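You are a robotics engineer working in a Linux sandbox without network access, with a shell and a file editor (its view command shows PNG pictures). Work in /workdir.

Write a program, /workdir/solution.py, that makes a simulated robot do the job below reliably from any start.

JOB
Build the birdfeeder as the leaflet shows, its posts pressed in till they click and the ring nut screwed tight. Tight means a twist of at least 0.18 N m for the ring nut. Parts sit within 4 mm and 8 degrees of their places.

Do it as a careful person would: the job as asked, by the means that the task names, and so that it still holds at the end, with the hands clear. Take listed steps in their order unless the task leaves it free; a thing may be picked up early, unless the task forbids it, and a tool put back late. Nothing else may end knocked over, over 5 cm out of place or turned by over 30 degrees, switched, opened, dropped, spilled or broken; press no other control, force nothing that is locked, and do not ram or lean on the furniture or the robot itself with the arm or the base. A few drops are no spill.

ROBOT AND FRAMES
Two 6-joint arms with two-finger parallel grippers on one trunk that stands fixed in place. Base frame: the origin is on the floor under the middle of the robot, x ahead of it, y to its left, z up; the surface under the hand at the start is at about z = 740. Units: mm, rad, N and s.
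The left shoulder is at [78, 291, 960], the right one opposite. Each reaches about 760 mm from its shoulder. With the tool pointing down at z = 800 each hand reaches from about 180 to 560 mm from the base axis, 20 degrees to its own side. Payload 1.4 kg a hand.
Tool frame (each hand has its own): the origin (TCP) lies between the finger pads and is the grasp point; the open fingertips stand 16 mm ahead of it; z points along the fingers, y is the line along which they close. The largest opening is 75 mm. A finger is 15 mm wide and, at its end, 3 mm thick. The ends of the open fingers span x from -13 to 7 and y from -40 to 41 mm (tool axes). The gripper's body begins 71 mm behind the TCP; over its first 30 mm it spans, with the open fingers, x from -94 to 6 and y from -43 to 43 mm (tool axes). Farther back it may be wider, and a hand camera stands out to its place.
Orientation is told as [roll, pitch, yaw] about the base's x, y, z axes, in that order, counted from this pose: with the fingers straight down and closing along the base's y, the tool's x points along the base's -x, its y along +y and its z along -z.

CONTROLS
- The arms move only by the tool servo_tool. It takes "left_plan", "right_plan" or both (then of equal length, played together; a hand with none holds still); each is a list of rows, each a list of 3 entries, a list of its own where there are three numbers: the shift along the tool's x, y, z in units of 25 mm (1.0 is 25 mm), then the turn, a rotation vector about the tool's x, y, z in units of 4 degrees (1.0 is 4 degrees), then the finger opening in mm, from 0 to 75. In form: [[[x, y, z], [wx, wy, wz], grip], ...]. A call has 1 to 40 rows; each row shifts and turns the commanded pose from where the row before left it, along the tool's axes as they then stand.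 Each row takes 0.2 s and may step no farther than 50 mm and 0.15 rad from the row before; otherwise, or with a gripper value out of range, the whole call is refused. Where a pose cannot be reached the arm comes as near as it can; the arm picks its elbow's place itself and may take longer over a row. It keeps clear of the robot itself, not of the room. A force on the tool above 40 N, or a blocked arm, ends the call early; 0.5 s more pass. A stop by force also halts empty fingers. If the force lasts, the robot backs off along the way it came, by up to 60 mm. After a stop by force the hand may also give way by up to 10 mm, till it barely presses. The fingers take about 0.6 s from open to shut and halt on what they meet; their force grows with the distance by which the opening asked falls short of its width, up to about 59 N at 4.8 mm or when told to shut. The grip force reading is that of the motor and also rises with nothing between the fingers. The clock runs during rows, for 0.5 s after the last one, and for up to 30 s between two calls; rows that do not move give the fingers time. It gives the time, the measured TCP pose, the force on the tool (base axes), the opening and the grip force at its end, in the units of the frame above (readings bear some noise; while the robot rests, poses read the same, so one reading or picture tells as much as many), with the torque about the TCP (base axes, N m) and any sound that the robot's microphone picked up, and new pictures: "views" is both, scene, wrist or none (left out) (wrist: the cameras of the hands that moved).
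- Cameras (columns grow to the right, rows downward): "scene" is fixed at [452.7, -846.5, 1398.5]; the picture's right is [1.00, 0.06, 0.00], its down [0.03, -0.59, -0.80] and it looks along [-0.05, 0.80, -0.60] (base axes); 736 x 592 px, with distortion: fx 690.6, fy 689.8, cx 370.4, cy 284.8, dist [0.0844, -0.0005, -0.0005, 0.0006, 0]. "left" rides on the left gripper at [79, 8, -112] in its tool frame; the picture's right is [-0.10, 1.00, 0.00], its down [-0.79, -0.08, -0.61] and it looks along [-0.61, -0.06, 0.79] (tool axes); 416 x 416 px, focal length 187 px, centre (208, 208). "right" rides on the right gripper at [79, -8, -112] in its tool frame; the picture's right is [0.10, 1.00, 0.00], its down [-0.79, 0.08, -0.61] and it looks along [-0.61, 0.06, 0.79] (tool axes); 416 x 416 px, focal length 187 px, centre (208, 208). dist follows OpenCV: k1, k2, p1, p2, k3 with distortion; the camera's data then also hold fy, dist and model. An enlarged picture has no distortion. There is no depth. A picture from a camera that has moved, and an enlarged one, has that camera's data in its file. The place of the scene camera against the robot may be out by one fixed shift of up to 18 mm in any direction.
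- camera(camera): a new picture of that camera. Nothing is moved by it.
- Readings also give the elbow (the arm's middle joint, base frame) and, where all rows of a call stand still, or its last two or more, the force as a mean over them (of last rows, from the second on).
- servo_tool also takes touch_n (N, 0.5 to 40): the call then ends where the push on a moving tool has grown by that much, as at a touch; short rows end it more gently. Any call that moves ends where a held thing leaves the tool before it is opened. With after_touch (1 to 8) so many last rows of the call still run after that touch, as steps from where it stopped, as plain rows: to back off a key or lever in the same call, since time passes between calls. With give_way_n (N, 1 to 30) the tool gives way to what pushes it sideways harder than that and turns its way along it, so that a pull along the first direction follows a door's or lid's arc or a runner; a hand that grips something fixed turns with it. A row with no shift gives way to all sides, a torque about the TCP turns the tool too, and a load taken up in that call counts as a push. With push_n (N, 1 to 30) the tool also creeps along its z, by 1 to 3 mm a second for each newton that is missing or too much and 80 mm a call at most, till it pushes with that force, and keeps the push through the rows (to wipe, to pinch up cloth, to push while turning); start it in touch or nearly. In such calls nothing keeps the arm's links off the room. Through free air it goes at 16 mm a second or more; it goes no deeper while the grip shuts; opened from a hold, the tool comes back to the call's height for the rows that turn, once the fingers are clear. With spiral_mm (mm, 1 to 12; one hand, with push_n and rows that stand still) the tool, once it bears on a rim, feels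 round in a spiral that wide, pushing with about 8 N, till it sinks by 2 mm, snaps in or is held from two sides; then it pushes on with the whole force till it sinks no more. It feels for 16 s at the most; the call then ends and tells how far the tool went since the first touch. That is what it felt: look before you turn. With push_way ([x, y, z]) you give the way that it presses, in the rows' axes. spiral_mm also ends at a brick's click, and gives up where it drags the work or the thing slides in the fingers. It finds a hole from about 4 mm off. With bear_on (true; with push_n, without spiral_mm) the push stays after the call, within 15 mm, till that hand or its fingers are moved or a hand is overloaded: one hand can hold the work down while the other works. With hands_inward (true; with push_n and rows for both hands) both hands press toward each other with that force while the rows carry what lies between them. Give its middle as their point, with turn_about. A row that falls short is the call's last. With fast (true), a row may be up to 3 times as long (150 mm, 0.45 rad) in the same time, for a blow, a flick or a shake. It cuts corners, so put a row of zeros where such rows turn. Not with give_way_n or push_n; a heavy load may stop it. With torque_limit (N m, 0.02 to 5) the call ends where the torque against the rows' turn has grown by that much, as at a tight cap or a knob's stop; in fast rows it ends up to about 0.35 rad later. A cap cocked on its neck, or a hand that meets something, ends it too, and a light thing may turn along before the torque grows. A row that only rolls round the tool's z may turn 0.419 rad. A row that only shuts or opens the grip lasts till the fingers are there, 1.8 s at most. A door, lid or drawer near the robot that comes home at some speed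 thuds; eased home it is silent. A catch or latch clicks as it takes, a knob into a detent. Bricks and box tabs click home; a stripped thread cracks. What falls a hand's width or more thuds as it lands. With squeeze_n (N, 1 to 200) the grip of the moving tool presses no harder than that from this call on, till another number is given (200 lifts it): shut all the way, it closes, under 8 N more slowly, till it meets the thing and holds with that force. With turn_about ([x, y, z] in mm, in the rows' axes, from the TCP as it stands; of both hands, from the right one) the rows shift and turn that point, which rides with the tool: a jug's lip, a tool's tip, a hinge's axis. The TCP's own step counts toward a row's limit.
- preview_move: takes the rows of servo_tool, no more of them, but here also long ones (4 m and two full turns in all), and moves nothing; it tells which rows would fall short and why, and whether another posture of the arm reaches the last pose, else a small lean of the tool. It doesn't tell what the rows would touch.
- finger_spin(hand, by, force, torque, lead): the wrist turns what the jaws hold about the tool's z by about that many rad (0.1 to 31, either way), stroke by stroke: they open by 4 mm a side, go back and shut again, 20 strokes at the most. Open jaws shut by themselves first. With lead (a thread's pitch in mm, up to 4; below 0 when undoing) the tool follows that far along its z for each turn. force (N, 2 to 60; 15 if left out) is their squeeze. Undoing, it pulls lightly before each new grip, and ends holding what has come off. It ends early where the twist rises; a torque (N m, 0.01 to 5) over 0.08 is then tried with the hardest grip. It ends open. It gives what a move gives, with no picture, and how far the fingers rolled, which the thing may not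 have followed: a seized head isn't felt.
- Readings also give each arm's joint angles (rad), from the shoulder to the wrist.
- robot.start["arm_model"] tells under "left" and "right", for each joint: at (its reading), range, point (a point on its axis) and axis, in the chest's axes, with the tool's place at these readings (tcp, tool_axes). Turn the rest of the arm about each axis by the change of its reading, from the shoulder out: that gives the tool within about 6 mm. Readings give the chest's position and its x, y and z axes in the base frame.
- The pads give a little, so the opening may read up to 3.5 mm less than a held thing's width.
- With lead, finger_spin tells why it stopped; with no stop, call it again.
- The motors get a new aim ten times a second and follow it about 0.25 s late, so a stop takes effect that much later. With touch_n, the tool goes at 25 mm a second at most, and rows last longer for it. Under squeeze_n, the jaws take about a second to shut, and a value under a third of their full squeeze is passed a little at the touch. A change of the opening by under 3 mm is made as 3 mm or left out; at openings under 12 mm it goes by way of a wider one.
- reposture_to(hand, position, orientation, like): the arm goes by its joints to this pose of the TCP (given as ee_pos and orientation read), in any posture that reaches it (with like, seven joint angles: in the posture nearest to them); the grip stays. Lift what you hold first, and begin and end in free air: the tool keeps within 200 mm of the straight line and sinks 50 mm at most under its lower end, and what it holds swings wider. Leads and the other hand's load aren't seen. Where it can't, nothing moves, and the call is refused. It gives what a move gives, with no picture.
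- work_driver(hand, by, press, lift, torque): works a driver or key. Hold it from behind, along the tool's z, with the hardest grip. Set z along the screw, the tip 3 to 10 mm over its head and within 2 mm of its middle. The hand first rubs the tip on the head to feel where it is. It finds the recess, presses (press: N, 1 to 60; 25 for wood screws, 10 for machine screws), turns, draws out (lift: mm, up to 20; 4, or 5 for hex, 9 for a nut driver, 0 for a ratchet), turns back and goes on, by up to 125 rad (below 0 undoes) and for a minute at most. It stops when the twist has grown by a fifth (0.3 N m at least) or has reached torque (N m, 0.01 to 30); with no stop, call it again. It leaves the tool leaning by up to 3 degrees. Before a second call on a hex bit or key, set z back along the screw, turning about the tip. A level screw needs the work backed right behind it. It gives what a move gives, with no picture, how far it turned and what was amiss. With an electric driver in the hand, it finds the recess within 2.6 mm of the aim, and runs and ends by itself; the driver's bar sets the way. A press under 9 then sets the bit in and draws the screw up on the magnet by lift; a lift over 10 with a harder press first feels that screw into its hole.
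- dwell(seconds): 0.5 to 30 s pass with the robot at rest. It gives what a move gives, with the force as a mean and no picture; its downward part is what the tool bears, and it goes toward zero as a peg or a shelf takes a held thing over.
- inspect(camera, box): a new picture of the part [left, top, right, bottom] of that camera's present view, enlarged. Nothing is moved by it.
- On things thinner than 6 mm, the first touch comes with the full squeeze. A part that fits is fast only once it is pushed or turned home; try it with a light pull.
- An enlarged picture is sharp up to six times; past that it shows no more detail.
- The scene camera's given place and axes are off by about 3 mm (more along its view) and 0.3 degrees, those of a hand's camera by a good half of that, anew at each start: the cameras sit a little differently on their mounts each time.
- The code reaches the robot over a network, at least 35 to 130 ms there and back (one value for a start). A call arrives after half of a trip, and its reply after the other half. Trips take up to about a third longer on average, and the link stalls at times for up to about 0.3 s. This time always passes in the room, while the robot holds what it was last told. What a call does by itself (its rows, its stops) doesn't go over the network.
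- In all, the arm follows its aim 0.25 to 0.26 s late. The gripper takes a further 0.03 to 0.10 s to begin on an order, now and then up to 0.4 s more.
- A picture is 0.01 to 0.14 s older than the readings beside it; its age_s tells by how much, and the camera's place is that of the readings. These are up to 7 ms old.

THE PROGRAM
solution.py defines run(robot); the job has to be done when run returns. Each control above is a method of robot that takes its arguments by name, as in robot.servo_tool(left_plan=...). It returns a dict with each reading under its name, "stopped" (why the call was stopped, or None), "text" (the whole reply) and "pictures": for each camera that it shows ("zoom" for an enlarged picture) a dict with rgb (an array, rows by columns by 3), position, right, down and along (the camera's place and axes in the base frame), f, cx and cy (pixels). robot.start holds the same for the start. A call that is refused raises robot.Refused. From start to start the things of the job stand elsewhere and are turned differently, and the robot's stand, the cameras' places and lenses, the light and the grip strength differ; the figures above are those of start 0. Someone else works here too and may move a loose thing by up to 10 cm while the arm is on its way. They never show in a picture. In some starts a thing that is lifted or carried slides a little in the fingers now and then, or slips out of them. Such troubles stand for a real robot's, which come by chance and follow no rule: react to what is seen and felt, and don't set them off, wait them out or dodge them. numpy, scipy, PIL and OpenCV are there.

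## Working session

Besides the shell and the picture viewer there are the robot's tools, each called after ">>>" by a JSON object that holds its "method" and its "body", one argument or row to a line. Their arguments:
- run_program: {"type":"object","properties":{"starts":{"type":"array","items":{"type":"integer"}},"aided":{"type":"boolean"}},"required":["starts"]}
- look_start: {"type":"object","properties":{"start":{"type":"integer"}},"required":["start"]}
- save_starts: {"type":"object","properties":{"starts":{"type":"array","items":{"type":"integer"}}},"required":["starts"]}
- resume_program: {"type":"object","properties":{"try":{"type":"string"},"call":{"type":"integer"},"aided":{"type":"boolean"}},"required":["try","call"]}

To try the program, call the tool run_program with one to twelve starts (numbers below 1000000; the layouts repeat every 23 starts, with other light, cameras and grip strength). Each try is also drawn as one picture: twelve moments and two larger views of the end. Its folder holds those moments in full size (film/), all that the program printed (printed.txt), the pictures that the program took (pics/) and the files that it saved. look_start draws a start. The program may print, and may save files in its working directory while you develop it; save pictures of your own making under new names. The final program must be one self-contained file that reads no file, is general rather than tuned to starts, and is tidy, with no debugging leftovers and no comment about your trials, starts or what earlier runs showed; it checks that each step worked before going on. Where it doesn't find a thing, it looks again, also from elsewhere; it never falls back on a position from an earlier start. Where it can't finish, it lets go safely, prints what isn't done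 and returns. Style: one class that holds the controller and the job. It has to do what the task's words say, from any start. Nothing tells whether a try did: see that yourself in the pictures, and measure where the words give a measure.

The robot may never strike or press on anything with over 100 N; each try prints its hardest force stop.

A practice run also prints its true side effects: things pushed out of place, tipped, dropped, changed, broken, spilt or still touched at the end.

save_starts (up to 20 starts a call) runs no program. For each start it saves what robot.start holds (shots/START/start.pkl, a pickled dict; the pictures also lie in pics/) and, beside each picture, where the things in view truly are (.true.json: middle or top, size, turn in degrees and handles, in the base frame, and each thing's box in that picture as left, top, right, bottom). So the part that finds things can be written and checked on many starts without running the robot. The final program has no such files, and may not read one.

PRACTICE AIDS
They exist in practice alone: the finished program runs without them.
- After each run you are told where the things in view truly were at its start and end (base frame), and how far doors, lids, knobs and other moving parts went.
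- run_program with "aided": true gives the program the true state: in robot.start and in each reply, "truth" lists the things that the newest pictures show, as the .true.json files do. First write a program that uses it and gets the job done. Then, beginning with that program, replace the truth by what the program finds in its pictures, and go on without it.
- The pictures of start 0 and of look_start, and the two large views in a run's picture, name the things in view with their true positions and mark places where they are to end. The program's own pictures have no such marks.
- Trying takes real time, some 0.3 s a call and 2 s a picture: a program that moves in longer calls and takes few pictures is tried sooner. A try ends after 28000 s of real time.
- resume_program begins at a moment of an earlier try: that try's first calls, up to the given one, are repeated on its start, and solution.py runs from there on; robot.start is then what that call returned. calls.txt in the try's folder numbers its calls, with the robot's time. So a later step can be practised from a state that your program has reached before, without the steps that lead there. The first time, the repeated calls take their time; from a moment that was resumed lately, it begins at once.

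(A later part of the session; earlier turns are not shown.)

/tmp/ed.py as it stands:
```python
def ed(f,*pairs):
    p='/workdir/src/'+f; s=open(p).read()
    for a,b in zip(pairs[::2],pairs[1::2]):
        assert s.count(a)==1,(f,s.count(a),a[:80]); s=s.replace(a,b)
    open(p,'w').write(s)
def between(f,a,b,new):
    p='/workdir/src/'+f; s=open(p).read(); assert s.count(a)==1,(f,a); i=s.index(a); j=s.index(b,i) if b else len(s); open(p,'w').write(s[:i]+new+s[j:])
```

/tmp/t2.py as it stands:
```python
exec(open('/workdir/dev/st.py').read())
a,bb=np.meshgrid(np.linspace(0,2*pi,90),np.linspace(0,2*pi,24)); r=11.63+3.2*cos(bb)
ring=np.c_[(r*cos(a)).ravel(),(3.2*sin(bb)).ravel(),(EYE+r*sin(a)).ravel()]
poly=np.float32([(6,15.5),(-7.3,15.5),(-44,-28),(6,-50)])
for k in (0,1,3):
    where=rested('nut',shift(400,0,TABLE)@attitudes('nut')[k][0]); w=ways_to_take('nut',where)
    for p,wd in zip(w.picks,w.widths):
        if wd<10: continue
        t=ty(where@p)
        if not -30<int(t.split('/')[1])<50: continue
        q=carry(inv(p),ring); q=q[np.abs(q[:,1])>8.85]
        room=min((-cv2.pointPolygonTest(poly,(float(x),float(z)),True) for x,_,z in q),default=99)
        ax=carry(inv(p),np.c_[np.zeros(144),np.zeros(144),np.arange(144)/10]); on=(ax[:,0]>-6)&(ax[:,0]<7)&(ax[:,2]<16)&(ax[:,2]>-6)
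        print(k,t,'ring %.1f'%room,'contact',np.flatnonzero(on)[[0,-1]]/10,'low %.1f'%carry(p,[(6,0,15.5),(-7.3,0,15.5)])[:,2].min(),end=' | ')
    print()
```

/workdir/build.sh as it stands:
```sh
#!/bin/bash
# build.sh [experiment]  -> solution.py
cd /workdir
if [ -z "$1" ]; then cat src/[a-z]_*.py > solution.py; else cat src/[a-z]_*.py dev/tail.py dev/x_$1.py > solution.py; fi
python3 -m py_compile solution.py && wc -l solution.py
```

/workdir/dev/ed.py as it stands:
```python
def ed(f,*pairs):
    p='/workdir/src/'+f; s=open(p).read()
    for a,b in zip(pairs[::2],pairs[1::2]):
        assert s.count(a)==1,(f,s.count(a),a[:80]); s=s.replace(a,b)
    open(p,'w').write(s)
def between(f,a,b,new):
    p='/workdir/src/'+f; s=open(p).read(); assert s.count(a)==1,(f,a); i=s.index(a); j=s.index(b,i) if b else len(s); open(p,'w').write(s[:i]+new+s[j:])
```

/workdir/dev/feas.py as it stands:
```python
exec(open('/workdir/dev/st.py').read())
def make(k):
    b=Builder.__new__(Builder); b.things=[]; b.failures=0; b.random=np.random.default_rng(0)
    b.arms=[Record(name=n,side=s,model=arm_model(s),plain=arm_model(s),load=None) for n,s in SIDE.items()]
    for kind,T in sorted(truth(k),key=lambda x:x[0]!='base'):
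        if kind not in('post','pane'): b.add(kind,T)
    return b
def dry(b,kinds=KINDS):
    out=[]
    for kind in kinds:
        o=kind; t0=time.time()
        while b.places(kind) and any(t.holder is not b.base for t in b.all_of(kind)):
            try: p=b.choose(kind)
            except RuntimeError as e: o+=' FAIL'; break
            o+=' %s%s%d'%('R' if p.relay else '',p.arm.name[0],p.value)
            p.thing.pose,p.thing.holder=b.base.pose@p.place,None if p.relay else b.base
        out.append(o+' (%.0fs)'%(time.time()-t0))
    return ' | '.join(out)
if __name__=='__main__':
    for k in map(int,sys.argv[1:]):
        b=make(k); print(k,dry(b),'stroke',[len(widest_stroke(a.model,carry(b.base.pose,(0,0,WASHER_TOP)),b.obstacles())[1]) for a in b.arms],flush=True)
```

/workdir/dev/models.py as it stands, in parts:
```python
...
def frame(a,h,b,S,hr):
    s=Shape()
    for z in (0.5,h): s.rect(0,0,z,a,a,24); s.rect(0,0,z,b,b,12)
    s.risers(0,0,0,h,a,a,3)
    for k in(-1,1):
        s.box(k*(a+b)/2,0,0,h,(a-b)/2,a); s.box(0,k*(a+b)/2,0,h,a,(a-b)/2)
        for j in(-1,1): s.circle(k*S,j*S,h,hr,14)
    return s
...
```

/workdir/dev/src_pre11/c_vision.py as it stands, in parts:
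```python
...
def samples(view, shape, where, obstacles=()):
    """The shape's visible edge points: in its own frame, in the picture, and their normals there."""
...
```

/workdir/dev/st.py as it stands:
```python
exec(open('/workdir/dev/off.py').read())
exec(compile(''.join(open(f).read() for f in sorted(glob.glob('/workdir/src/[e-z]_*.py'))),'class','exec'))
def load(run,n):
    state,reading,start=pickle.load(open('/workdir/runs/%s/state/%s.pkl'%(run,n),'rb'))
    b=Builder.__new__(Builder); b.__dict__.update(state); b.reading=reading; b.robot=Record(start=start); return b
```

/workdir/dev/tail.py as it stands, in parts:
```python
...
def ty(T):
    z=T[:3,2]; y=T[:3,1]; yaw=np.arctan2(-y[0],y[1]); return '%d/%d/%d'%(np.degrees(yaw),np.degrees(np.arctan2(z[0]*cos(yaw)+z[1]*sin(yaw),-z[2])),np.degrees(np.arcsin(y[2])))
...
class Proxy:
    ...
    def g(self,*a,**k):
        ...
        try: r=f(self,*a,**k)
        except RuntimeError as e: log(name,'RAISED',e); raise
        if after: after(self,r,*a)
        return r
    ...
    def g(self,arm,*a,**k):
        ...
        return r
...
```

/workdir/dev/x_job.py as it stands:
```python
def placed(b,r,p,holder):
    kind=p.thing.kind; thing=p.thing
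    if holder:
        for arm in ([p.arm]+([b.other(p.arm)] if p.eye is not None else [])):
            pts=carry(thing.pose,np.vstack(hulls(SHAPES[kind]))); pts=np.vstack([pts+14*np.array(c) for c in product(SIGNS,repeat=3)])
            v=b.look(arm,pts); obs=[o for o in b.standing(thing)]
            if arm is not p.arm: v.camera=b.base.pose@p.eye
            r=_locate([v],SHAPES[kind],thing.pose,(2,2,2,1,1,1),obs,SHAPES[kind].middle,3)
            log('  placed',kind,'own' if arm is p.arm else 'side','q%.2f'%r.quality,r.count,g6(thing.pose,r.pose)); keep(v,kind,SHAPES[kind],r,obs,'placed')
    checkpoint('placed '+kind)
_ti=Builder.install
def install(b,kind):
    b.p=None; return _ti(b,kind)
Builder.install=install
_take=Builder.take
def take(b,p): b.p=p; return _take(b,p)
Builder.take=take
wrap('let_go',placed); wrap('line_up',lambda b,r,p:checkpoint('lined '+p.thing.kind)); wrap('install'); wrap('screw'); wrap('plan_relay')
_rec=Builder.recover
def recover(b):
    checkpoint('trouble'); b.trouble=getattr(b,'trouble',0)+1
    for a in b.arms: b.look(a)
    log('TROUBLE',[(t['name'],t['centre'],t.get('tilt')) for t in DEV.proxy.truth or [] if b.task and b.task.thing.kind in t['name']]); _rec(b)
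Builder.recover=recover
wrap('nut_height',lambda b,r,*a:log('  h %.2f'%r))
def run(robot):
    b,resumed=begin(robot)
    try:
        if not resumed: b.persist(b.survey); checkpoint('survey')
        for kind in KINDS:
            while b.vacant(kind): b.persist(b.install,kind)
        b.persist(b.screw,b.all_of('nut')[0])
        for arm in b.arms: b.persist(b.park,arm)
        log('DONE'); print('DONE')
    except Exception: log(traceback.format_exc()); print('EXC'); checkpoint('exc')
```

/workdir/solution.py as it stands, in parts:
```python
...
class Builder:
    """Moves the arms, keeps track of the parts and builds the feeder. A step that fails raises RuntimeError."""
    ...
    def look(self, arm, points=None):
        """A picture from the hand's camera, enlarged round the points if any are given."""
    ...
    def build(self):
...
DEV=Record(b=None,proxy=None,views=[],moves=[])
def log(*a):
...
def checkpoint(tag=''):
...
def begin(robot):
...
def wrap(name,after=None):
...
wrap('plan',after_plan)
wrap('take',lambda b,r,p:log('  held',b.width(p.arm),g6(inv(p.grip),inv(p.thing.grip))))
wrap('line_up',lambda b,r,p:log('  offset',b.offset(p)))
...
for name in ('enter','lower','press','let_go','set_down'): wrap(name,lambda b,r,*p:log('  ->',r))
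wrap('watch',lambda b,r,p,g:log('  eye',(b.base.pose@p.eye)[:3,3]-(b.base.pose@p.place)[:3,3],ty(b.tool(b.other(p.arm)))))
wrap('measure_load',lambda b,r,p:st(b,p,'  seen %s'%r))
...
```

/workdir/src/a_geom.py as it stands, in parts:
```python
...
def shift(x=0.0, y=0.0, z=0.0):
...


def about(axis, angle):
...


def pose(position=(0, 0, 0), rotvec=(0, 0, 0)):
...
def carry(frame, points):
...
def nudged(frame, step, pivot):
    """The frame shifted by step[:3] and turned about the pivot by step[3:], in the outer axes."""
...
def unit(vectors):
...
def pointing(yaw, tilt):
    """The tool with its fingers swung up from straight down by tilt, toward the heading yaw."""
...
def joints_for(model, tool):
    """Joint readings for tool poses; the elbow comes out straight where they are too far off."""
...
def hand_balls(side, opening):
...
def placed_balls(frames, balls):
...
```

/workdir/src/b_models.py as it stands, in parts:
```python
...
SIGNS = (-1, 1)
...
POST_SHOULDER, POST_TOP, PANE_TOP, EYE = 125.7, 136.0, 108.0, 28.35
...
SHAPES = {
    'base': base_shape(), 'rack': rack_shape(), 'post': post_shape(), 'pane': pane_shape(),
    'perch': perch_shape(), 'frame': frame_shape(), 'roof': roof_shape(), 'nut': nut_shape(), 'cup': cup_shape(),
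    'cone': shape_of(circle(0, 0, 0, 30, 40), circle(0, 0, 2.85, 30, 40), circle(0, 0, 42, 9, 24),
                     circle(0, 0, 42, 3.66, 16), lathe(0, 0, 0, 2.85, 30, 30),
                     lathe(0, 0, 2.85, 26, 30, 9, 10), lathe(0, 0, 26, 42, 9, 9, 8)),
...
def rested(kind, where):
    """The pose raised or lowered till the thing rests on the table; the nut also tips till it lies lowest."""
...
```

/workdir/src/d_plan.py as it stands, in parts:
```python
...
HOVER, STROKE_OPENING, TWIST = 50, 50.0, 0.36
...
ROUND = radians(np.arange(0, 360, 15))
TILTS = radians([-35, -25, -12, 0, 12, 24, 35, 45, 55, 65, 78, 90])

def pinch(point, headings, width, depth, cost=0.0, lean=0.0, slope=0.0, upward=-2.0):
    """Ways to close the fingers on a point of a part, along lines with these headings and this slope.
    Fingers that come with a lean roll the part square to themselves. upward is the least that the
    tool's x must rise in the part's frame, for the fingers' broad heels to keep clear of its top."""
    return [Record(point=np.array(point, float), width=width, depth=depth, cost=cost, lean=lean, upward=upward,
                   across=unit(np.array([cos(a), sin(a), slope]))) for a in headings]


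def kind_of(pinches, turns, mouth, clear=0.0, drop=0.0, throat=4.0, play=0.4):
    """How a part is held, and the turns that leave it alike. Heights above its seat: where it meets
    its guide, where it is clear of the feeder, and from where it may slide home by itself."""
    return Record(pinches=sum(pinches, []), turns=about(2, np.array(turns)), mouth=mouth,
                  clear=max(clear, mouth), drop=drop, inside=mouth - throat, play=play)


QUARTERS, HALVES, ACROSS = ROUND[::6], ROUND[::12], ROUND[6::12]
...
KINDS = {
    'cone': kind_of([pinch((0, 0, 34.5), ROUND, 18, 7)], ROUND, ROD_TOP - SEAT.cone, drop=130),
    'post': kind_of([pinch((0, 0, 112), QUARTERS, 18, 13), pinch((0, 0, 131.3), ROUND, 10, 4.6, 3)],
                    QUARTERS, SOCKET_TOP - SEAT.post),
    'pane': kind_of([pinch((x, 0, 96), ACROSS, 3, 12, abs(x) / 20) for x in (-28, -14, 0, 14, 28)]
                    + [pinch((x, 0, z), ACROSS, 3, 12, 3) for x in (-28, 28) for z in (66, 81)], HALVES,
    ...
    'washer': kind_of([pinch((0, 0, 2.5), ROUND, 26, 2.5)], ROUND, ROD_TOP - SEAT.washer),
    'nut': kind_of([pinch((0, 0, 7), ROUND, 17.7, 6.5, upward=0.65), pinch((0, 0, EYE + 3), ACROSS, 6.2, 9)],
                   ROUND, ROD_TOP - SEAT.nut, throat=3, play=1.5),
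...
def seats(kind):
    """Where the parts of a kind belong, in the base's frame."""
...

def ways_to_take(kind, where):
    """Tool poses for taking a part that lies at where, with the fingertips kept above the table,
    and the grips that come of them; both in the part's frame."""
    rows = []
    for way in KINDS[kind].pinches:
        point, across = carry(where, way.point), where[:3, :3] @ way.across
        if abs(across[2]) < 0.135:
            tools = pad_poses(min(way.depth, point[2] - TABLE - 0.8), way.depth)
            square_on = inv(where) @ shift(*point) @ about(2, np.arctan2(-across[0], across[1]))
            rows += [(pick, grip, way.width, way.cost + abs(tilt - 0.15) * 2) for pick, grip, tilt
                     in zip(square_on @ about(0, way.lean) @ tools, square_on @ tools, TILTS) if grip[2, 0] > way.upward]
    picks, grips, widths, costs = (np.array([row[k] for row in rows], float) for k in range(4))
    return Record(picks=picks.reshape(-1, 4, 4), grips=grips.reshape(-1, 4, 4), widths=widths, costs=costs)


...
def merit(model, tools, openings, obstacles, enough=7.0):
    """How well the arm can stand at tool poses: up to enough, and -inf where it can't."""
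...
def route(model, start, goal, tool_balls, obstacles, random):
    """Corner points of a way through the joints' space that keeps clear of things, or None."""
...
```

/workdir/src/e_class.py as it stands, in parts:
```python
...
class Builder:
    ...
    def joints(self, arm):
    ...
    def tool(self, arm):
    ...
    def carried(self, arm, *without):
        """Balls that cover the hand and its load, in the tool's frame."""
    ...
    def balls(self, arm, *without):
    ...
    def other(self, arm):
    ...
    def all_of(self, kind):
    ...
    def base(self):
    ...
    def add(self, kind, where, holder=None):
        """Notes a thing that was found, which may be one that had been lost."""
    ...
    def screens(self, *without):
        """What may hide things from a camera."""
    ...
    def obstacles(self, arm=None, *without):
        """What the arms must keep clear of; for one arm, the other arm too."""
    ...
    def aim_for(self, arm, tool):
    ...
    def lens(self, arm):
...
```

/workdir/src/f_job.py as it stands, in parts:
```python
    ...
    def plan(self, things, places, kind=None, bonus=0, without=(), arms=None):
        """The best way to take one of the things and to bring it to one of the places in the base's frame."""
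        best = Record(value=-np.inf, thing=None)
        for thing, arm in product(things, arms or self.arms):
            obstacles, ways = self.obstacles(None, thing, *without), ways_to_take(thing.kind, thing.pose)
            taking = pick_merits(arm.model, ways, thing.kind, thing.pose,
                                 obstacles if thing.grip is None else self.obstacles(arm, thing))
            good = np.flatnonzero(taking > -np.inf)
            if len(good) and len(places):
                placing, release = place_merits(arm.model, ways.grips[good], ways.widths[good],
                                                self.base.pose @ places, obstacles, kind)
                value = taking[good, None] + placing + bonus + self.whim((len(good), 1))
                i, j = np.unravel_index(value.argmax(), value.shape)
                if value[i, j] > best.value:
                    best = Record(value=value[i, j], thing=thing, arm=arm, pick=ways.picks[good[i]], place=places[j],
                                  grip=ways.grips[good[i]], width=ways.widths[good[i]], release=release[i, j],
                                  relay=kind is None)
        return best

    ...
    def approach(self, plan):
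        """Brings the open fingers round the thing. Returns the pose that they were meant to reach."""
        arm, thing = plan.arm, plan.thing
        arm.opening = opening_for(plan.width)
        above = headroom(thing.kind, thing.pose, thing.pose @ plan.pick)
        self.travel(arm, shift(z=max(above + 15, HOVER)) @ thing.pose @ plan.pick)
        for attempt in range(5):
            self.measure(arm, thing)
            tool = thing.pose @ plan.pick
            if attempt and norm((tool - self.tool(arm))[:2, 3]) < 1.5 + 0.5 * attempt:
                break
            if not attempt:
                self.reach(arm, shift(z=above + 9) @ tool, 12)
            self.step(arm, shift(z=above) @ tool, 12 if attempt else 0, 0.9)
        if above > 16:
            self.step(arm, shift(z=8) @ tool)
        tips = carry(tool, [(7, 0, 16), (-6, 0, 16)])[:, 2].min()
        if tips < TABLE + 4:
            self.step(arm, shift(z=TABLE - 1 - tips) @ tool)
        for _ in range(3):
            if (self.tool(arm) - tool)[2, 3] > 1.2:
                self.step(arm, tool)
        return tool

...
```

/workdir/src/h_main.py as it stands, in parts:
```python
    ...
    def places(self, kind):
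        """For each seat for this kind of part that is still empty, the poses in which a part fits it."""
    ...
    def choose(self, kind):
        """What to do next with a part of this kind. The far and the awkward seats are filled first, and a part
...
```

```bash
cd /workdir && ls -d runs/048* | tr '\n' ' ' && cat > /tmp/t3.py <<'EOF'
exec(open('/workdir/dev/feas.py').read().split("if __name__")[0])
import os
for d in sorted(glob.glob('/workdir/runs/048*'))[int(sys.argv[1])::2]:
    run=d.split('/')[-1]
    if not os.path.exists(d+'/state/index.txt'): continue
    n=open(d+'/state/index.txt').readline().split()[0]
    for extra in range(0,360,60):
        b=load(run,n); b.failures=0
        if not b.all_of('nut'): print(run,'no nut'); break
        for kind in KINDS:
            if kind=='nut': continue
            for t,seat in zip(b.all_of(kind),seats(kind)): t.pose,t.holder=b.base.pose@seat,b.base
        nut=b.all_of('nut')[0]; c=carry(nut.pose,(0,0,18)); nut.pose=nudged(nut.pose,np.r_[0,0,0,0,0,radians(extra)],c)
        o=''; t0=time.time()
        for _ in range(3):
            try: p=b.choose('nut')
            except RuntimeError: o+=' FAIL'; break
            o+=' %s%s%d w%d %s>%s'%('R' if p.relay else '',p.arm.name[0],p.value,p.width,ty(nut.pose@p.pick),ty(b.base.pose@p.place@p.grip))
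            nut.pose=b.base.pose@p.place
            if not p.relay: break
        print((run+' %s'%c[:2].round()) if not extra else '',o,'%.0fs'%(time.time()-t0),end=' |' if extra<300 else '\n',flush=True)
EOF
export OMP_NUM_THREADS=1; (python3 /tmp/t3.py 0 > /tmp/f1.txt 2>&1 & python3 /tmp/t3.py 1 > /tmp/f2.txt 2>&1; wait); cat /tmp/f1.txt /tmp/f2.txt | cut -c1-420
```

```text
runs/048_start0 runs/048_start1 runs/048_start10 runs/048_start11 runs/048_start2 runs/048_start3 runs/048_start4 runs/048_start5 runs/048_start6 runs/048_start7 runs/048_start8 runs/048_start9 048_start0 [442. 370.]  FAIL 0s |  Rl20 w17 -99/0>-69/8 l7 w17 -70/35>-141/-65 0s |  l8 w17 -39/35>-142/-56 0s |  l8 w17 20/35>-142/-56 0s |  l8 w17 80/35>-142/-56 0s |  FAIL 0s
048_start10 [281. 349.]  Rl21 w17 -31/12>-31/12 l7 w17 -31/45>-154/-57 0s |  Rl21 w17 28/0>28/0 l7 w17 28/44>-154/-57 0s |  l7 w17 88/35>-154/-66 0s |  FAIL 0s |  FAIL 0s |  Rl21 w17 -91/11>-91/12 l7 w17 -91/45>-154/-57 0s
048_start2 [290. 116.]  l3 w17 -99/35>-141/-64 0s |  l3 w17 -39/35>-141/-64 0s |  FAIL 0s |  Rr16 w17 80/35>50/36 l7 w17 50/45>-141/-56 0s |  FAIL 0s |  FAIL 0s
048_start4 [223. 363.]  FAIL 0s |  FAIL 0s |  Rl20 w17 -37/-11>22/-12 l7 w17 21/45>-137/-56 0s |  Rl20 w17 22/-24>52/-25 l7 w17 51/45>-137/-56 0s |  l1 w17 82/35>-137/-67 0s |  FAIL 0s
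048_start6 [ 247. -165.]  FAIL 0s |  l5 w17 -144/35>-148/-65 0s |  l5 w17 -84/35>-148/-65 0s |  FAIL 0s |  Rl16 w17 35/-11>35/-10 l6 w17 35/45>-148/-57 0s |  r5 w17 95/35>-73/-65 0s
048_start8 [311. 272.]  l12 w6 -84/24>-38/24 0s |  l12 w6 -24/24>-38/24 0s |  l12 w6 35/24>-38/24 0s |  l12 w6 -84/24>-38/23 0s |  l11 w6 -24/-35>81/-35 0s |  l12 w6 35/24>-38/23 0s
048_start1 [443. 354.]  FAIL 0s |  FAIL 0s |  l4 w17 -75/45>-144/-57 0s |  l4 w17 -15/45>-144/-57 0s |  l4 w17 44/45>-144/-57 0s |  l2 w17 104/35>-144/-67 0s
048_start11 [228.  49.]  FAIL 0s |  FAIL 0s |  FAIL 0s |  FAIL 0s |  FAIL 0s |  FAIL 0s
048_start3 [244.   6.]  l7 w17 -65/35>-153/-65 0s |  FAIL 0s |  FAIL 0s |  r6 w17 114/35>146/-65 0s |  FAIL 0s |  l6 w17 -125/35>-153/-65 0s
048_start5 [251. 274.]  FAIL 0s |  l7 w17 -66/35>84/-64 0s |  Rl20 w17 -6/-11>-6/-10 l7 w17 -6/45>84/-56 0s |  Rl20 w17 53/0>23/1 l7 w17 23/45>84/-56 0s |  FAIL 0s |  FAIL 0s
048_start7 [247. 204.]  FAIL 0s |  Rl20 w17 10/-11>10/-9 l7 w17 10/45>74/-57 0s |  r4 w17 70/45>149/-54 0s |  FAIL 0s |  FAIL 0s |  l7 w17 -109/35>74/-64 0s
048_start9 [257. -65.]  FAIL 0s |  FAIL 0s |  r7 w17 86/35>145/-65 0s |  FAIL 0s |  FAIL 0s |  l5 w17 -93/45>70/-55 0s
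```

```bash
cd /workdir && cat > /tmp/e4.py <<'EOF'
exec(open('/workdir/dev/ed.py').read())
ed('d_plan.py', "slope=0.0, upward=-2.0):", "slope=0.0, upward=(0, -2)):",
"""upward is the least that the
    tool's x must rise in the part's frame, for the fingers' broad heels to keep clear of its top.""",
"""upward names an axis of the tool
    and the least that it must rise in the part's frame, for the fingers to keep clear of the part's top.""",
"""            rows += [(pick, grip, way.width, way.cost + abs(tilt - 0.15) * 2) for pick, grip, tilt
                     in zip(square_on @ about(0, way.lean) @ tools, square_on @ tools, TILTS) if grip[2, 0] > way.upward]
""", """            rows += [(pick, grip, way.width, way.cost + abs(tilt - 0.15) * 2)
                     for pick, grip, tilt in zip(square_on @ about(0, way.lean) @ tools, square_on @ tools, TILTS)
                     if grip[2, way.upward[0]] > way.upward[1]]
""",
"pinch((0, 0, 7), ROUND, 17.7, 6.5, upward=0.65), pinch((0, 0, EYE + 3), ACROSS, 6.2, 9)],",
"""pinch((0, 0, 7), ROUND, 17.7, 6.5, upward=(0, 0.65)), pinch((0, 0, EYE + 3), ACROSS, 6.2, 9),
                    pinch((0, 0, 4.5), ROUND, 17.7, 6.5, 1, upward=(2, 0.15))],""")
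EOF
python3 /tmp/e4.py; export OMP_NUM_THREADS=1; (python3 /tmp/t3.py 0 > /tmp/f1.txt 2>&1 & python3 /tmp/t3.py 1 > /tmp/f2.txt 2>&1; wait); cat /tmp/f1.txt /tmp/f2.txt | sed 's/ w17//g; s/ [0-9]s / /g' | cut -c1-330
```

```text
048_start0 [442. 370.]  Rl20 20/12>-99/3 l7 79/35>-141/-65 |  Rl20 -99/0>-69/8 l7 -70/35>-141/-65 |  l8 -39/35>-142/-56 |  l8 20/35>-142/-56 |  l8 80/35>-142/-56 |  Rl20 -39/12>-99/3 l7 79/35>-141/-65 0s
048_start10 [281. 349.]  Rl21 -31/12>-31/12 l7 -31/45>-154/-57 |  Rl21 28/0>28/0 l7 28/44>-154/-57 |  l7 88/35>-154/-66 |  Rl20 -31/0>118/0 l7 -61/45>-154/-57 |  Rl17 28/0>118/0 l7 -61/45>-154/-57 |  Rl21 -91/11>-91/12 l7 -91/45>-154/-57 0s
048_start2 [290. 116.]  r5 80/0>83/99 |  l3 -39/35>-141/-64 |  FAIL |  Rl20 -99/0>110/-1 l7 -69/45>-141/-56 |  Rl19 -39/12>110/10 l7 -69/45>-141/-56 |  FAIL 0s
048_start4 [223. 363.]  FAIL |  Rl18 82/0>112/0 l7 -68/45>-137/-56 |  Rl20 -37/-11>22/-12 l7 21/45>-137/-56 |  Rl20 22/-24>52/-25 l7 51/45>-137/-56 |  l1 82/35>-137/-67 |  FAIL 0s
048_start6 [ 247. -165.]  FAIL |  l5 -144/35>-148/-65 |  l5 -84/35>-148/-65 |  FAIL |  Rl17 -144/24>95/22 l6 -84/45>-148/-57 |  r5 95/35>-73/-65 0s
048_start8 [311. 272.]  l12 w6 -84/24>-38/24 |  l12 w6 -24/24>-38/24 |  l12 w6 35/24>-38/24 |  l12 w6 -84/24>-38/23 |  l11 w6 -24/-35>81/-35 |  l12 w6 35/24>-38/23 0s
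048_start1 [443. 354.]  Rl17 -15/11>104/12 l4 -75/45>-144/-57 |  Rl17 44/11>104/11 l4 -75/45>-144/-57 |  l4 -75/45>-144/-57 |  l4 -15/45>-144/-57 |  l4 44/45>-144/-57 |  l2 104/35>-144/-67 0s
048_start11 [228.  49.]  FAIL |  FAIL |  FAIL |  Rr11 122/35>92/34 l6 -87/45>-144/-57 |  FAIL |  FAIL 0s
048_start3 [244.   6.]  l7 -65/35>-153/-65 |  FAIL |  Rl17 -125/24>-95/22 l6 84/45>-153/-57 |  r6 114/35>146/-65 |  FAIL |  l6 -125/35>-153/-65 0s
048_start5 [251. 274.]  FAIL |  l7 -66/35>84/-64 |  Rl20 -6/-11>-6/-10 l7 -6/45>84/-56 |  Rl20 53/0>23/1 l7 23/45>84/-56 |  Rl19 -66/11>113/10 l7 -66/45>84/-56 |  FAIL 0s
048_start7 [247. 204.]  FAIL |  Rl20 10/-11>10/-9 l7 10/45>74/-57 |  r4 70/45>149/-54 |  FAIL |  FAIL |  l7 -109/35>74/-64 0s
048_start9 [257. -65.]  FAIL |  FAIL |  r7 86/35>145/-65 |  FAIL |  FAIL |  l5 -93/45>70/-55 0s
```

```bash
cd /workdir && cat > /tmp/e5.py <<'EOF'
exec(open('/workdir/dev/ed.py').read())
ed('d_plan.py', "slope=0.0, upward=(0, -2)):", "slope=0.0, upward=-2.0):",
"""upward names an axis of the tool
    and the least that it must rise in the part's frame, for the fingers to keep clear of the part's top.""",
"""upward is the least that the
    tool's x must rise in the part's frame, for the fingers' broad heels to keep clear of its top.""",
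"if grip[2, way.upward[0]] > way.upward[1]]", "if grip[2, 0] > way.upward]",
"""upward=(0, 0.65)), pinch((0, 0, EYE + 3), ACROSS, 6.2, 9),
                    pinch((0, 0, 4.5), ROUND, 17.7, 6.5, 1, upward=(2, 0.15))],""",
"""upward=0.65), pinch((0, 0, EYE + 3), ACROSS, 6.2, 9)]
                   + [pinch((0, 0, 21.6), [0], 43.2, 7.5, 2, slope=1e3 * k) for k in SIGNS],""")
EOF
python3 /tmp/e5.py; sed -i 's/range(0,360,60)/range(0,360,45)/; s/extra<300/extra<315/' /tmp/t3.py; export OMP_NUM_THREADS=1; (python3 /tmp/t3.py 0 > /tmp/f1.txt 2>&1 & python3 /tmp/t3.py 1 > /tmp/f2.txt 2>&1; wait); cat /tmp/f1.txt /tmp/f2.txt | sed -E 's/ w17//g; s/ [0-9]s / /g; s/-?[0-9]+\/(-?[0-9]+)>-?[0-9]+\/-?[0-9]+/\1/g' | cut -c1-330
```

```text
048_start0 [442. 370.]  Rl19 w43 12 l7 35 |  Rl19 w43 12 l7 35 |  l8 35 |  l8 35 |  l8 35 |  l8 35 |  l6 24 |  Rl19 w43 12 l7 35 0s
048_start10 [281. 349.]  Rl21 12 l7 45 |  Rl21 0 l7 45 |  l7 35 |  l5 35 |  FAIL |  FAIL |  Rl19 -24 l7 45 |  l7 35 0s
048_start2 [290. 116.]  l3 35 |  l7 35 |  FAIL |  FAIL |  Rr16 35 l7 45 |  Rr11 35 l7 35 |  FAIL |  Rl19 0 l7 45 0s
048_start4 [223. 363.]  FAIL |  FAIL |  Rl21 0 l7 45 |  Rl20 -11 l7 45 |  Rl20 -24 l7 45 |  Rl20 -11 l7 45 |  FAIL |  FAIL 0s
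048_start6 [ 247. -165.]  FAIL |  l4 35 |  l5 35 |  l5 35 |  FAIL |  Rl15 -11 l6 45 |  r4 35 |  r5 35 0s
048_start8 [311. 272.]  l12 w6 24 |  l12 w6 24 |  l11 w6 -35 |  l12 w6 24 |  l12 w6 24 |  l12 w6 24 |  l11 w6 -35 |  l12 w6 24 0s
048_start1 [443. 354.]  FAIL |  FAIL |  Rl17 -11 l4 45 |  l4 45 |  l4 45 |  l4 45 |  l4 45 |  Rl18 -11 l4 45 0s
048_start11 [228.  49.]  FAIL |  FAIL |  FAIL |  l6 45 |  FAIL |  FAIL |  FAIL |  r5 35 0s
048_start3 [244.   6.]  l7 35 |  FAIL |  FAIL |  r6 35 |  r6 35 |  FAIL |  FAIL |  l7 35 0s
048_start5 [251. 274.]  FAIL |  l7 35 |  Rl20 0 l7 45 |  Rl20 -11 l7 45 |  Rl20 0 l7 45 |  r3 45 |  FAIL |  FAIL 0s
048_start7 [247. 204.]  FAIL |  Rl20 -11 l7 45 |  Rl20 -11 l7 45 |  r4 45 |  FAIL |  FAIL |  FAIL |  l7 35 0s
048_start9 [257. -65.]  FAIL |  FAIL |  Rr17 24 l5 45 |  r7 35 |  FAIL |  FAIL |  Rl16 11 l5 45 |  l5 45 0s
```

```bash
cd /workdir && cat > /tmp/t4.py <<'EOF'
exec(open('/workdir/dev/feas.py').read().split("if __name__")[0])
import os
for d in sorted(glob.glob('/workdir/runs/048*')):
    run=d.split('/')[-1]; n=open(d+'/state/index.txt').readline().split()[0]
    b=load(run,n); nut=b.all_of('nut')[0]; r=rested('nut',nut.pose)
    f=lambda T:'lean %.0f roll %.0f z %.1f'%(np.degrees(np.arcsin(T[2,2])),np.degrees(np.arctan2(abs(T[2,0]),abs(T[2,1]))),carry(T,(0,0,7))[2])
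    w=ways_to_take('nut',nut.pose)
    print(run,f(nut.pose),'|',f(r),np.unique(w.widths,return_counts=True))
EOF
python3 /tmp/t4.py; grep -h -i "nut" runs/048_start1/printed.txt | head -5; python3 - <<'EOF'
import json,glob
for k in range(23):
    s=set()
    for f in glob.glob('/workdir/shots/%d/pics/*.true.json'%k):
        for t in json.load(open(f))['things']:
            if 'nut' in t['name'] or 'ring' in t['name']: s.add((t['name'],tuple(t['centre']),t.get('tilt'),t['yaw']))
    if k<12: print(k,s)
EOF
```

```text
048_start0 lean -1 roll 8 z 747.6 | lean -10 roll 8 z 749.9 (array([17.7, 43.2]), array([ 8, 24]))
048_start1 lean -12 roll 3 z 750.3 | lean -12 roll 3 z 750.2 (array([17.7]), array([9]))
048_start10 lean -11 roll 3 z 749.7 | lean -12 roll 3 z 750.2 (array([17.7]), array([9]))
048_start11 lean -11 roll 4 z 748.0 | lean -12 roll 4 z 750.2 (array([17.7]), array([9]))
048_start2 lean -9 roll 4 z 749.6 | lean -11 roll 4 z 750.1 (array([17.7]), array([9]))
048_start3 lean -10 roll 2 z 749.4 | lean -12 roll 2 z 750.2 (array([17.7]), array([9]))
048_start4 lean -13 roll 6 z 748.9 | lean -12 roll 6 z 750.1 (array([17.7]), array([9]))
048_start5 lean -10 roll 4 z 748.4 | lean -12 roll 4 z 750.1 (array([17.7]), array([9]))
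048_start6 lean -10 roll 0 z 748.9 | lean -12 roll 0 z 750.2 (array([17.7]), array([9]))
048_start7 lean -9 roll 1 z 749.6 | lean -12 roll 1 z 750.2 (array([17.7]), array([9]))
048_start8 lean 89 roll 62 z 746.2 | lean 90 roll 62 z 747.0 (array([6.2]), array([24]))
048_start9 lean -11 roll 1 z 748.3 | lean -13 roll 1 z 750.3 (array([17.7]), array([9]))
0 set()
1 set()
2 set()
3 set()
4 set()
5 set()
6 set()
7 set()
8 set()
9 set()
10 set()
11 set()
```

```bash
cd /workdir && cat > /tmp/e6.py <<'EOF'
exec(open('/workdir/dev/ed.py').read())
between('d_plan.py', "def pinch(", "def kind_of(", '''def pinch(point, headings, width, depth, cost=0.0, lean=0.0, slope=0.0, upward=(-2, 2), rough=False):
    """Ways to close the fingers on a point of a part, along lines with these headings and this slope.
    Fingers that come with a lean roll the part square to themselves. upward bounds the rise of the tool's x
    in the part's frame. A rough pinch is only good for laying the part elsewhere."""
    return [Record(point=np.array(point, float), width=width, depth=depth, cost=cost, lean=lean, upward=upward,
                   rough=rough, across=unit(np.array([cos(a), sin(a), slope]))) for a in headings]


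''')
ed('d_plan.py', "if grip[2, 0] > way.upward]", "if way.upward[0] < grip[2, 0] < way.upward[1]]",
"def ways_to_take(kind, where):", "def ways_to_take(kind, where, rough=False):",
"        if abs(across[2]) < 0.135:", "        if abs(across[2]) < 0.135 and way.rough <= rough:",
"""upward=0.65), pinch((0, 0, EYE + 3), ACROSS, 6.2, 9)]
                   + [pinch((0, 0, 21.6), [0], 43.2, 7.5, 2, slope=1e3 * k) for k in SIGNS],""",
"""upward=(0.5, 2)), pinch((0, 0, EYE + 3), ACROSS, 6.2, 9),
                    pinch((0, 0, 2.5), ROUND, 17.7, 5.5, 1, upward=(-2, -0.5), rough=True)],""")
ed('f_job.py', "obstacles, ways = self.obstacles(None, thing, *without), ways_to_take(thing.kind, thing.pose)",
 "obstacles, ways = self.obstacles(None, thing, *without), ways_to_take(thing.kind, thing.pose, not kind)")
EOF
python3 /tmp/e6.py; sed -i "s/for k in (0,1,3):/for k in (1,):/; s/w=ways_to_take('nut',where)/w=ways_to_take('nut',where,True)/; s/-30<int/-40<int/" /tmp/t2.py; python3 /tmp/t2.py;  export OMP_NUM_THREADS=1; (python3 /tmp/t3.py 0 > /tmp/f1.txt 2>&1 & python3 /tmp/t3.py 1 > /tmp/f2.txt 2>&1; wait); cat /tmp/f1.txt /tmp/f2.txt | sed -E 's/ w17//g; s/ [0-9]s / /g; s/-?[0-9]+\/(-?[0-9]+)>-?[0-9]+\/-?[0-9]+/\1/g' | cut -c1-330
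```

```text
1 90/-35 ring 2.4 contact [ 0.1 13.3] low 5.9 | 1 90/-24 ring 2.0 contact [ 0.2 14.3] low 4.1 | 1 90/-11 ring 2.6 contact [ 0.4 14.3] low 2.2 | 1 90/0 ring 3.9 contact [ 0.3 13.5] low 0.5 | 1 90/11 ring 4.5 contact [ 0.2 13.1] low -1.2 | 1 90/24 ring 4.8 contact [ 0.  12.6] low -2.5 | 1 90/35 ring 4.8 contact [ 0.  12.1] low -3.4 | 1 90/45 ring 4.6 contact [ 0.  11.7] low -4.2 | 1 -90/-35 ring -1.6 contact [0.  7.4] low -5.5 | 1 -90/-24 ring 0.4 contact [0.  7.9] low -4.7 | 1 -90/-11 ring 2.1 contact [0.  8.5] low -3.4 | 1 -90/0 ring 2.8 contact [0.  9.2] low -1.7 | 1 -90/12 ring 4.6 contact [ 0.  10.1] low -0.6 | 1 -90/24 ring 5.4 contact [0.  8.6] low 0.8 | 1 -90/35 ring 6.8 contact [0.  7.3] low 2.3 | 1 -90/45 ring 7.9 contact [0.  7.3] low 4.0 | 
048_start0 [442. 370.]  Rl20 12 l7 35 |  Rl20 12 l7 35 |  l8 35 |  l8 35 |  l8 35 |  l8 35 |  l6 24 |  Rl20 12 l7 35 0s
048_start10 [281. 349.]  Rl21 12 l7 45 |  Rl21 0 l7 45 |  l7 35 |  l5 35 |  Rl20 0 l7 45 |  Rl20 -11 l7 45 |  Rl20 0 l7 45 |  l7 35 0s
048_start2 [290. 116.]  l3 35 |  l7 35 |  FAIL |  Rl19 -11 l7 45 |  Rl20 0 l7 45 |  Rl20 12 l7 35 |  FAIL |  Rl19 0 l7 45 0s
048_start4 [223. 363.]  Rl19 -24 l7 45 |  Rl19 -11 l7 45 |  Rl21 0 l7 45 |  Rl20 -11 l7 45 |  Rl20 -24 l7 45 |  Rl20 -11 l7 45 |  Rl19 -11 l7 45 |  Rl19 -24 l7 45 0s
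048_start6 [ 247. -165.]  FAIL |  l4 35 |  l5 35 |  l5 35 |  FAIL |  Rl16 11 l6 45 |  r4 35 |  r5 35 0s
048_start8 [311. 272.]  l12 w6 24 |  l12 w6 24 |  l11 w6 -35 |  l12 w6 24 |  l12 w6 24 |  l12 w6 24 |  l11 w6 -35 |  l12 w6 24 0s
048_start1 [443. 354.]  Rl17 11 l4 45 |  Rl17 11 l4 45 |  Rl17 -11 l4 45 |  l4 45 |  l4 45 |  l4 45 |  l4 45 |  Rl18 -11 l4 45 0s
048_start11 [228.  49.]  FAIL |  FAIL |  FAIL |  l6 45 |  Rr11 35 l6 45 |  FAIL |  FAIL |  r5 35 0s
048_start3 [244.   6.]  l7 35 |  FAIL |  FAIL |  r6 35 |  r6 35 |  FAIL |  FAIL |  l7 35 0s
048_start5 [251. 274.]  Rl19 -11 l7 45 |  l7 35 |  Rl20 0 l7 45 |  Rl20 -11 l7 45 |  Rl20 0 l7 45 |  r3 45 |  Rl19 -11 l7 45 |  Rl18 -24 l7 45 0s
048_start7 [247. 204.]  FAIL |  Rl20 -11 l7 45 |  Rl20 -11 l7 45 |  r4 45 |  FAIL |  Rl19 -24 l7 45 |  Rl19 -11 l7 45 |  l7 35 0s
048_start9 [257. -65.]  FAIL |  FAIL |  Rr17 24 l5 45 |  r7 35 |  FAIL |  FAIL |  Rl16 11 l5 45 |  l5 45 0s
```

```bash
cd /workdir && cat > /tmp/e7.py <<'EOF'
exec(open('/workdir/dev/ed.py').read())
ed('d_plan.py', """1, upward=(-2, -0.5), rough=True)],""",
"""1, upward=(-2, -0.5), rough=True)]
                   + [pinch((0, 0, EYE), HALVES, 28.8, 6, 6 + 8 * abs(slope), slope=slope, rough=True)
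                      for slope in (-0.75, -0.55, -0.3, 0, 0.3, 0.55, 0.75)],""")
EOF
python3 /tmp/e7.py;  export OMP_NUM_THREADS=1; (python3 /tmp/t3.py 0 > /tmp/f1.txt 2>&1 & python3 /tmp/t3.py 1 > /tmp/f2.txt 2>&1; wait); cat /tmp/f1.txt /tmp/f2.txt | sed -E 's/ w17//g; s/ [0-9]s / /g; s/-?[0-9]+\/(-?[0-9]+)>-?[0-9]+\/-?[0-9]+/\1/g' | cut -c1-330 | grep -E "FAIL|w28"
```

```text
048_start2 [290. 116.]  l3 35 |  l7 35 |  FAIL |  Rl19 -11 l7 45 |  Rl20 0 l7 45 |  Rl20 12 l7 35 |  FAIL |  Rl19 0 l7 45 0s
048_start6 [ 247. -165.]  Rl8 w28 11 l6 45 |  l4 35 |  l5 35 |  l5 35 |  Rl5 w28 24 l6 45 |  Rl16 11 l6 45 |  r4 35 |  r5 35 0s
048_start11 [228.  49.]  Rl12 w28 11 l6 45 |  FAIL |  Rl6 w28 24 l6 45 |  l6 45 |  Rl11 w28 0 l6 45 |  FAIL |  FAIL |  r5 35 0s
048_start3 [244.   6.]  l7 35 |  Rr5 w28 35 l6 45 |  Rl7 w28 35 l6 45 |  r6 35 |  r6 35 |  Rl8 w28 12 l6 45 |  Rl8 w28 24 l6 45 |  l7 35 0s
048_start7 [247. 204.]  Rl12 w28 11 l7 45 |  Rl20 -11 l7 45 |  Rl20 -11 l7 45 |  r4 45 |  Rl12 w28 12 l7 45 |  Rl19 -24 l7 45 |  Rl19 -11 l7 45 |  l7 35 0s
048_start9 [257. -65.]  Rl9 w28 11 l5 45 |  FAIL |  Rr17 24 l5 45 |  r7 35 |  Rl8 w28 35 l5 45 |  FAIL |  Rl16 11 l5 45 |  l5 45 0s
```

```bash
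cd /workdir && cat > /tmp/t5.py <<'EOF'
exec(open('/workdir/dev/feas.py').read().split("if __name__")[0])
import os
run='048_start10'; n=open('/workdir/runs/'+run+'/state/index.txt').readline().split()[0]
def put(b,arm,tool,w): arm.read=arm.aim=b.aim_for(arm,tool); b.reading[arm.name+'_width']=w; arm.opening=w
for extra in list(range(0,360,30))[int(sys.argv[1])::2]:
    b=load(run,n); b.failures=0
    for kind in ('cone','post','pane','cup'):
        for t,seat in zip(b.all_of(kind),seats(kind)): t.pose,t.holder=b.base.pose@seat,b.base
    th=[t for t in b.all_of('perch') if t.pose[2,2]<0.7][0]; c=carry(th.pose,(0,0,21)); th.pose=nudged(th.pose,np.r_[0,0,0,0,0,radians(extra)],c)
    o='%d %s'%(extra,c.round()); t0=time.time()
    try:
        p=b.choose('perch'); g=p.arm; tk=b.other(g); where=b.base.pose@p.place
        o+=' %s%s%d %s>%s at %s x%d'%('R' if p.relay else '',g.name[0],p.value,ty(th.pose@p.pick),ty(where@p.grip),where[:3,3].round(),p.grip[0,3])
        th.grip=p.grip; g.load=th; put(b,g,where@p.grip,12); th.pose=where; put(b,tk,shift(250,440*tk.side,1030)@pointing(0.4*tk.side,0.25),75)
        q=b.plan([th],np.vstack(b.places('perch')),'perch',arms=[tk])
        if q.thing:
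            o+=' | %d %s x%d > %s %s'%(q.value,ty(where@q.pick),q.grip[0,3],ty(b.base.pose@q.place@q.grip),q.place[:2,3].round())
            tk.opening=25; b.reading[tk.name+'_width']=25
            r=route(tk.model,b.joints(tk),joints_for(tk.model,shift(z=HOVER)@where@q.pick),b.carried(tk),b.obstacles(tk),b.random); o+=' route %s'%(None if r is None else len(r))
            put(b,tk,shift(z=HOVER)@where@q.pick,25); v=b.lens(tk); v.rgb=np.zeros((416,416)); v.balls=np.vstack([placed_balls(b.tool(tk),hand_balls(tk.side,25)),b.balls(g,th)]); v.balls=v.balls[(v.balls[:,:3]-v.camera[:3,3])@v.camera[:3,2]>v.balls[:,3]+15]
            o+=' seen %d'%len(samples(v,SHAPES['perch'],where,b.screens())[0])
            put(b,tk,where@q.pick,12); back=b.tool(g)@shift(z=-60); o+=' back %.1f'%merit(g.model,back[None],24,b.obstacles(g))[0]
        else: o+=' | NO TAKER'
    except RuntimeError: o+=' FAIL'
    print(o,'%.0fs'%(time.time()-t0),flush=True)
EOF
export OMP_NUM_THREADS=1; (python3 /tmp/t5.py 0 > /tmp/f1.txt 2>&1 & python3 /tmp/t5.py 1 > /tmp/f2.txt 2>&1; wait); cat /tmp/f1.txt /tmp/f2.txt | cut -c1-250
```

```text
0 [ 435. -461.  743.] Rr26 3/0>-1/-8 at [260.  65. 929.] x-14 | 9 0/24 x37 > -1/24 [-107.    0.] route 2 seen 65 back 7.0 1s
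60 [ 435. -461.  743.] Rr26 -116/11>-179/67 at [260.  65. 929.] x16 | 8 0/54 x-24 > -91/55 [  -0. -107.] route 2 seen 86 back 5.8 1s
120 [ 435. -461.  743.] Rr26 -56/12>-179/67 at [260.  65. 929.] x16 | 8 0/54 x-24 > -91/55 [  -0. -107.] route 2 seen 86 back 5.8 1s
180 [ 435. -461.  743.] Rr26 3/11>-179/67 at [260.  65. 929.] x16 | 8 0/54 x-24 > -91/55 [  -0. -107.] route 2 seen 86 back 5.8 1s
240 [ 435. -461.  743.] Rr26 63/12>-179/67 at [260.  65. 929.] x16 | 8 0/54 x-24 > -91/55 [  -0. -107.] route 2 seen 86 back 5.8 1s
300 [ 435. -461.  743.] Rr26 -56/0>-1/-8 at [260.  65. 929.] x-14 | 9 0/24 x37 > -1/24 [-107.    0.] route 2 seen 65 back 7.0 1s
30 [ 435. -461.  743.] Rr26 33/0>-1/-8 at [260.  65. 929.] x-14 | 9 0/24 x37 > -1/24 [-107.    0.] route 2 seen 65 back 7.0 1s
90 [ 435. -461.  743.] Rr26 -86/11>-179/67 at [260.  65. 929.] x16 | 8 0/54 x-24 > -91/55 [  -0. -107.] route 2 seen 86 back 5.8 1s
150 [ 435. -461.  743.] Rr26 -26/11>-179/67 at [260.  65. 929.] x16 | 8 0/54 x-24 > -91/55 [  -0. -107.] route 2 seen 86 back 5.8 1s
210 [ 435. -461.  743.] Rr26 33/12>-179/67 at [260.  65. 929.] x16 | 8 0/54 x-24 > -91/55 [  -0. -107.] route 2 seen 86 back 5.8 1s
270 [ 435. -461.  743.] Rr26 -86/0>-1/-8 at [260.  65. 929.] x-14 | 9 0/24 x37 > -1/24 [-107.    0.] route 2 seen 65 back 7.0 1s
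330 [ 435. -461.  743.] Rr26 -26/0>-1/-8 at [260.  65. 929.] x-14 | 9 0/24 x37 > -1/24 [-107.    0.] route 2 seen 65 back 7.0 1s
```

```bash
cd /workdir && cat > /tmp/e8.py <<'EOF'
exec(open('/workdir/dev/ed.py').read())
f='../dev/x_job.py'
ed(f,"wrap('take',lambda","wrap('grasp',lambda")
between(f,"def placed(b,r,p,holder):",None,'''_ti=Builder.install
def install(b,kind):
    b.p=b.task if any(a.load for a in b.arms) else None; r=_ti(b,kind); checkpoint('placed '+kind); return r
Builder.install=install
_take=Builder.grasp
def grasp(b,p): b.p=p; return _take(b,p)
Builder.grasp=grasp
wrap('line_up',lambda b,r,p:checkpoint('lined '+p.thing.kind)); wrap('install'); wrap('screw'); wrap('hand_over'); wrap('take'); wrap('withdraw')
for name in ('seated','strayed','redirect','find_base'): wrap(name,lambda b,r,*p:log('  ->',r))
_rec=Builder.recover
def recover(b):
    e=sys.exc_info()[1]
    if type(e) is not RuntimeError: log('BUG',traceback.format_exc())
    checkpoint('trouble'); b.trouble=getattr(b,'trouble',0)+1
    for a in b.arms: b.look(a)
    log('TROUBLE',e,[(t['name'],t['centre'],t.get('tilt')) for t in DEV.proxy.truth or [] if b.task and b.task.thing.kind in t['name']]); _rec(b)
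Builder.recover=recover
wrap('nut_height',lambda b,r,*a:log('  h %.2f'%r))
_survey=Builder.survey
def run(robot):
    b,resumed=begin(robot)
    def survey(b):
        if not resumed: _survey(b); checkpoint('survey')
    Builder.survey=survey
    try: b.build(); log('END',b.flaws)
    except Exception: log(traceback.format_exc()); print('EXC'); checkpoint('exc')
''')
ed(f,"wrap('watch',lambda b,r,p,g:log(","wrap('watch',lambda b,r,p,g:log('  NO EYE',len(g)) if p.eye is None else log(")
EOF
python3 /tmp/e8.py && ./build.sh job && python3 -m pyflakes solution.py 2>/dev/null | head; cat sl.sh
```

```text
#!/bin/bash
# short log
cut -c1-190 runs/$1/log.txt | grep -v "fit_feeder\|measure_load $\|-> None\|CHECKPOINT lined\|line_up $\|offset\|watch  $\|take $\|plan  $\|^  \|lower $\|let_go $\|enter $\|step<\|fit measure_load" | sed 's/ lag.*//; s/ [0-9]*w\]/]/; s/  */ /g'
Traceback (most recent call last):
  File "/tmp/e8.py", line 3, in <module>
    ed(f,"wrap('take',lambda","wrap('grasp',lambda")
    ~~^^^^^^^^^^^^^^^^^^^^^^^^^^^^^^^^^^^^^^^^^^^^^^
  File "<string>", line 4, in ed
AssertionError: ('../dev/x_job.py', 0, "wrap('take',lambda")
```

```bash
cd /workdir && sed -i "s/wrap('take',lambda/wrap('grasp',lambda/" dev/tail.py && sed -i "/wrap('take',lambda/d" /tmp/e8.py && python3 /tmp/e8.py && ./build.sh job && python3 - <<'EOF'
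import ast,builtins,re
src=open('/workdir/solution.py').read()
tree=ast.parse(src)
cls=[n for n in tree.body if isinstance(n,ast.ClassDef) and n.name=='Builder'][0]
meths={n.name for n in cls.body if isinstance(n,ast.FunctionDef)}
used=set(re.findall(r'self\.(\w+)',src))
print('unknown attrs',used-meths)
print('unused methods',meths-used)
EOF
```

```text
Traceback (most recent call last):
  File "/tmp/e8.py", line 30, in <module>
    ed(f,"wrap('watch',lambda b,r,p,g:log(","wrap('watch',lambda b,r,p,g:log('  NO EYE',len(g)) if p.eye is None else log(")
    ~~^^^^^^^^^^^^^^^^^^^^^^^^^^^^^^^^^^^^^^^^^^^^^^^^^^^^^^^^^^^^^^^^^^^^^^^^^^^^^^^^^^^^^^^^^^^^^^^^^^^^^^^^^^^^^^^^^^^^^^
  File "<string>", line 4, in ed
AssertionError: ('../dev/x_job.py', 0, "wrap('watch',lambda b,r,p,g:log(")
```

```bash
cd /workdir && grep -n "wrap('watch'\|def after_plan" dev/*.py | cut -c1-120; sed -i "s/wrap('watch',lambda b,r,p,g:log(/wrap('watch',lambda b,r,p,g:log('  NO EYE',len(g)) if p.eye is None else log(/" dev/tail.py; ./build.sh job && python3 - <<'EOF'
import ast,builtins,re
src=open('/workdir/solution.py').read()
tree=ast.parse(src)
cls=[n for n in tree.body if isinstance(n,ast.ClassDef) and n.name=='Builder'][0]
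meths={n.name for n in cls.body if isinstance(n,ast.FunctionDef)}
used=set(re.findall(r'self\.(\w+)',src))
print('unknown attrs',used-meths)
print('unused methods',meths-used)
EOF
cat dev/x_job.py | cut -c1-160
```

```text
dev/tail.py:91:def after_plan(b,r,*a):
dev/tail.py:110:wrap('watch',lambda b,r,p,g:log('  eye',(b.base.pose@p.eye)[:3,3]-(b.base.pose@p.place)[:3,3],ty(b.tool(
2161 solution.py
unknown attrs {'things', 'task', 'glimpses', 'flaws', 'arms', 'clicks', 'failures', 'robot', 'random', 'reading', 'datum'}
unused methods {'__init__', 'build'}
_ti=Builder.install
def install(b,kind):
    b.p=b.task if any(a.load for a in b.arms) else None; r=_ti(b,kind); checkpoint('placed '+kind); return r
Builder.install=install
_take=Builder.grasp
def grasp(b,p): b.p=p; return _take(b,p)
Builder.grasp=grasp
wrap('line_up',lambda b,r,p:checkpoint('lined '+p.thing.kind)); wrap('install'); wrap('screw'); wrap('hand_over'); wrap('take'); wrap('withdraw')
for name in ('seated','strayed','redirect','find_base'): wrap(name,lambda b,r,*p:log('  ->',r))
_rec=Builder.recover
def recover(b):
    e=sys.exc_info()[1]
    if type(e) is not RuntimeError: log('BUG',traceback.format_exc())
    checkpoint('trouble'); b.trouble=getattr(b,'trouble',0)+1
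    for a in b.arms: b.look(a)
    log('TROUBLE',e,[(t['name'],t['centre'],t.get('tilt')) for t in DEV.proxy.truth or [] if b.task and b.task.thing.kind in t['name']]); _rec(b)
Builder.recover=recover
wrap('nut_height',lambda b,r,*a:log('  h %.2f'%r))
_survey=Builder.survey
def run(robot):
    b,resumed=begin(robot)
    def survey(b):
        if not resumed: _survey(b); checkpoint('survey')
    Builder.survey=survey
    try: b.build(); log('END',b.flaws)
    except Exception: log(traceback.format_exc()); print('EXC'); checkpoint('exc')
```

```bash
cd /workdir && sed -i 's/if tips < TABLE + 4:/if tips < TABLE + 3:/' src/f_job.py && ./build.sh job
```

```text
2161 solution.py
```

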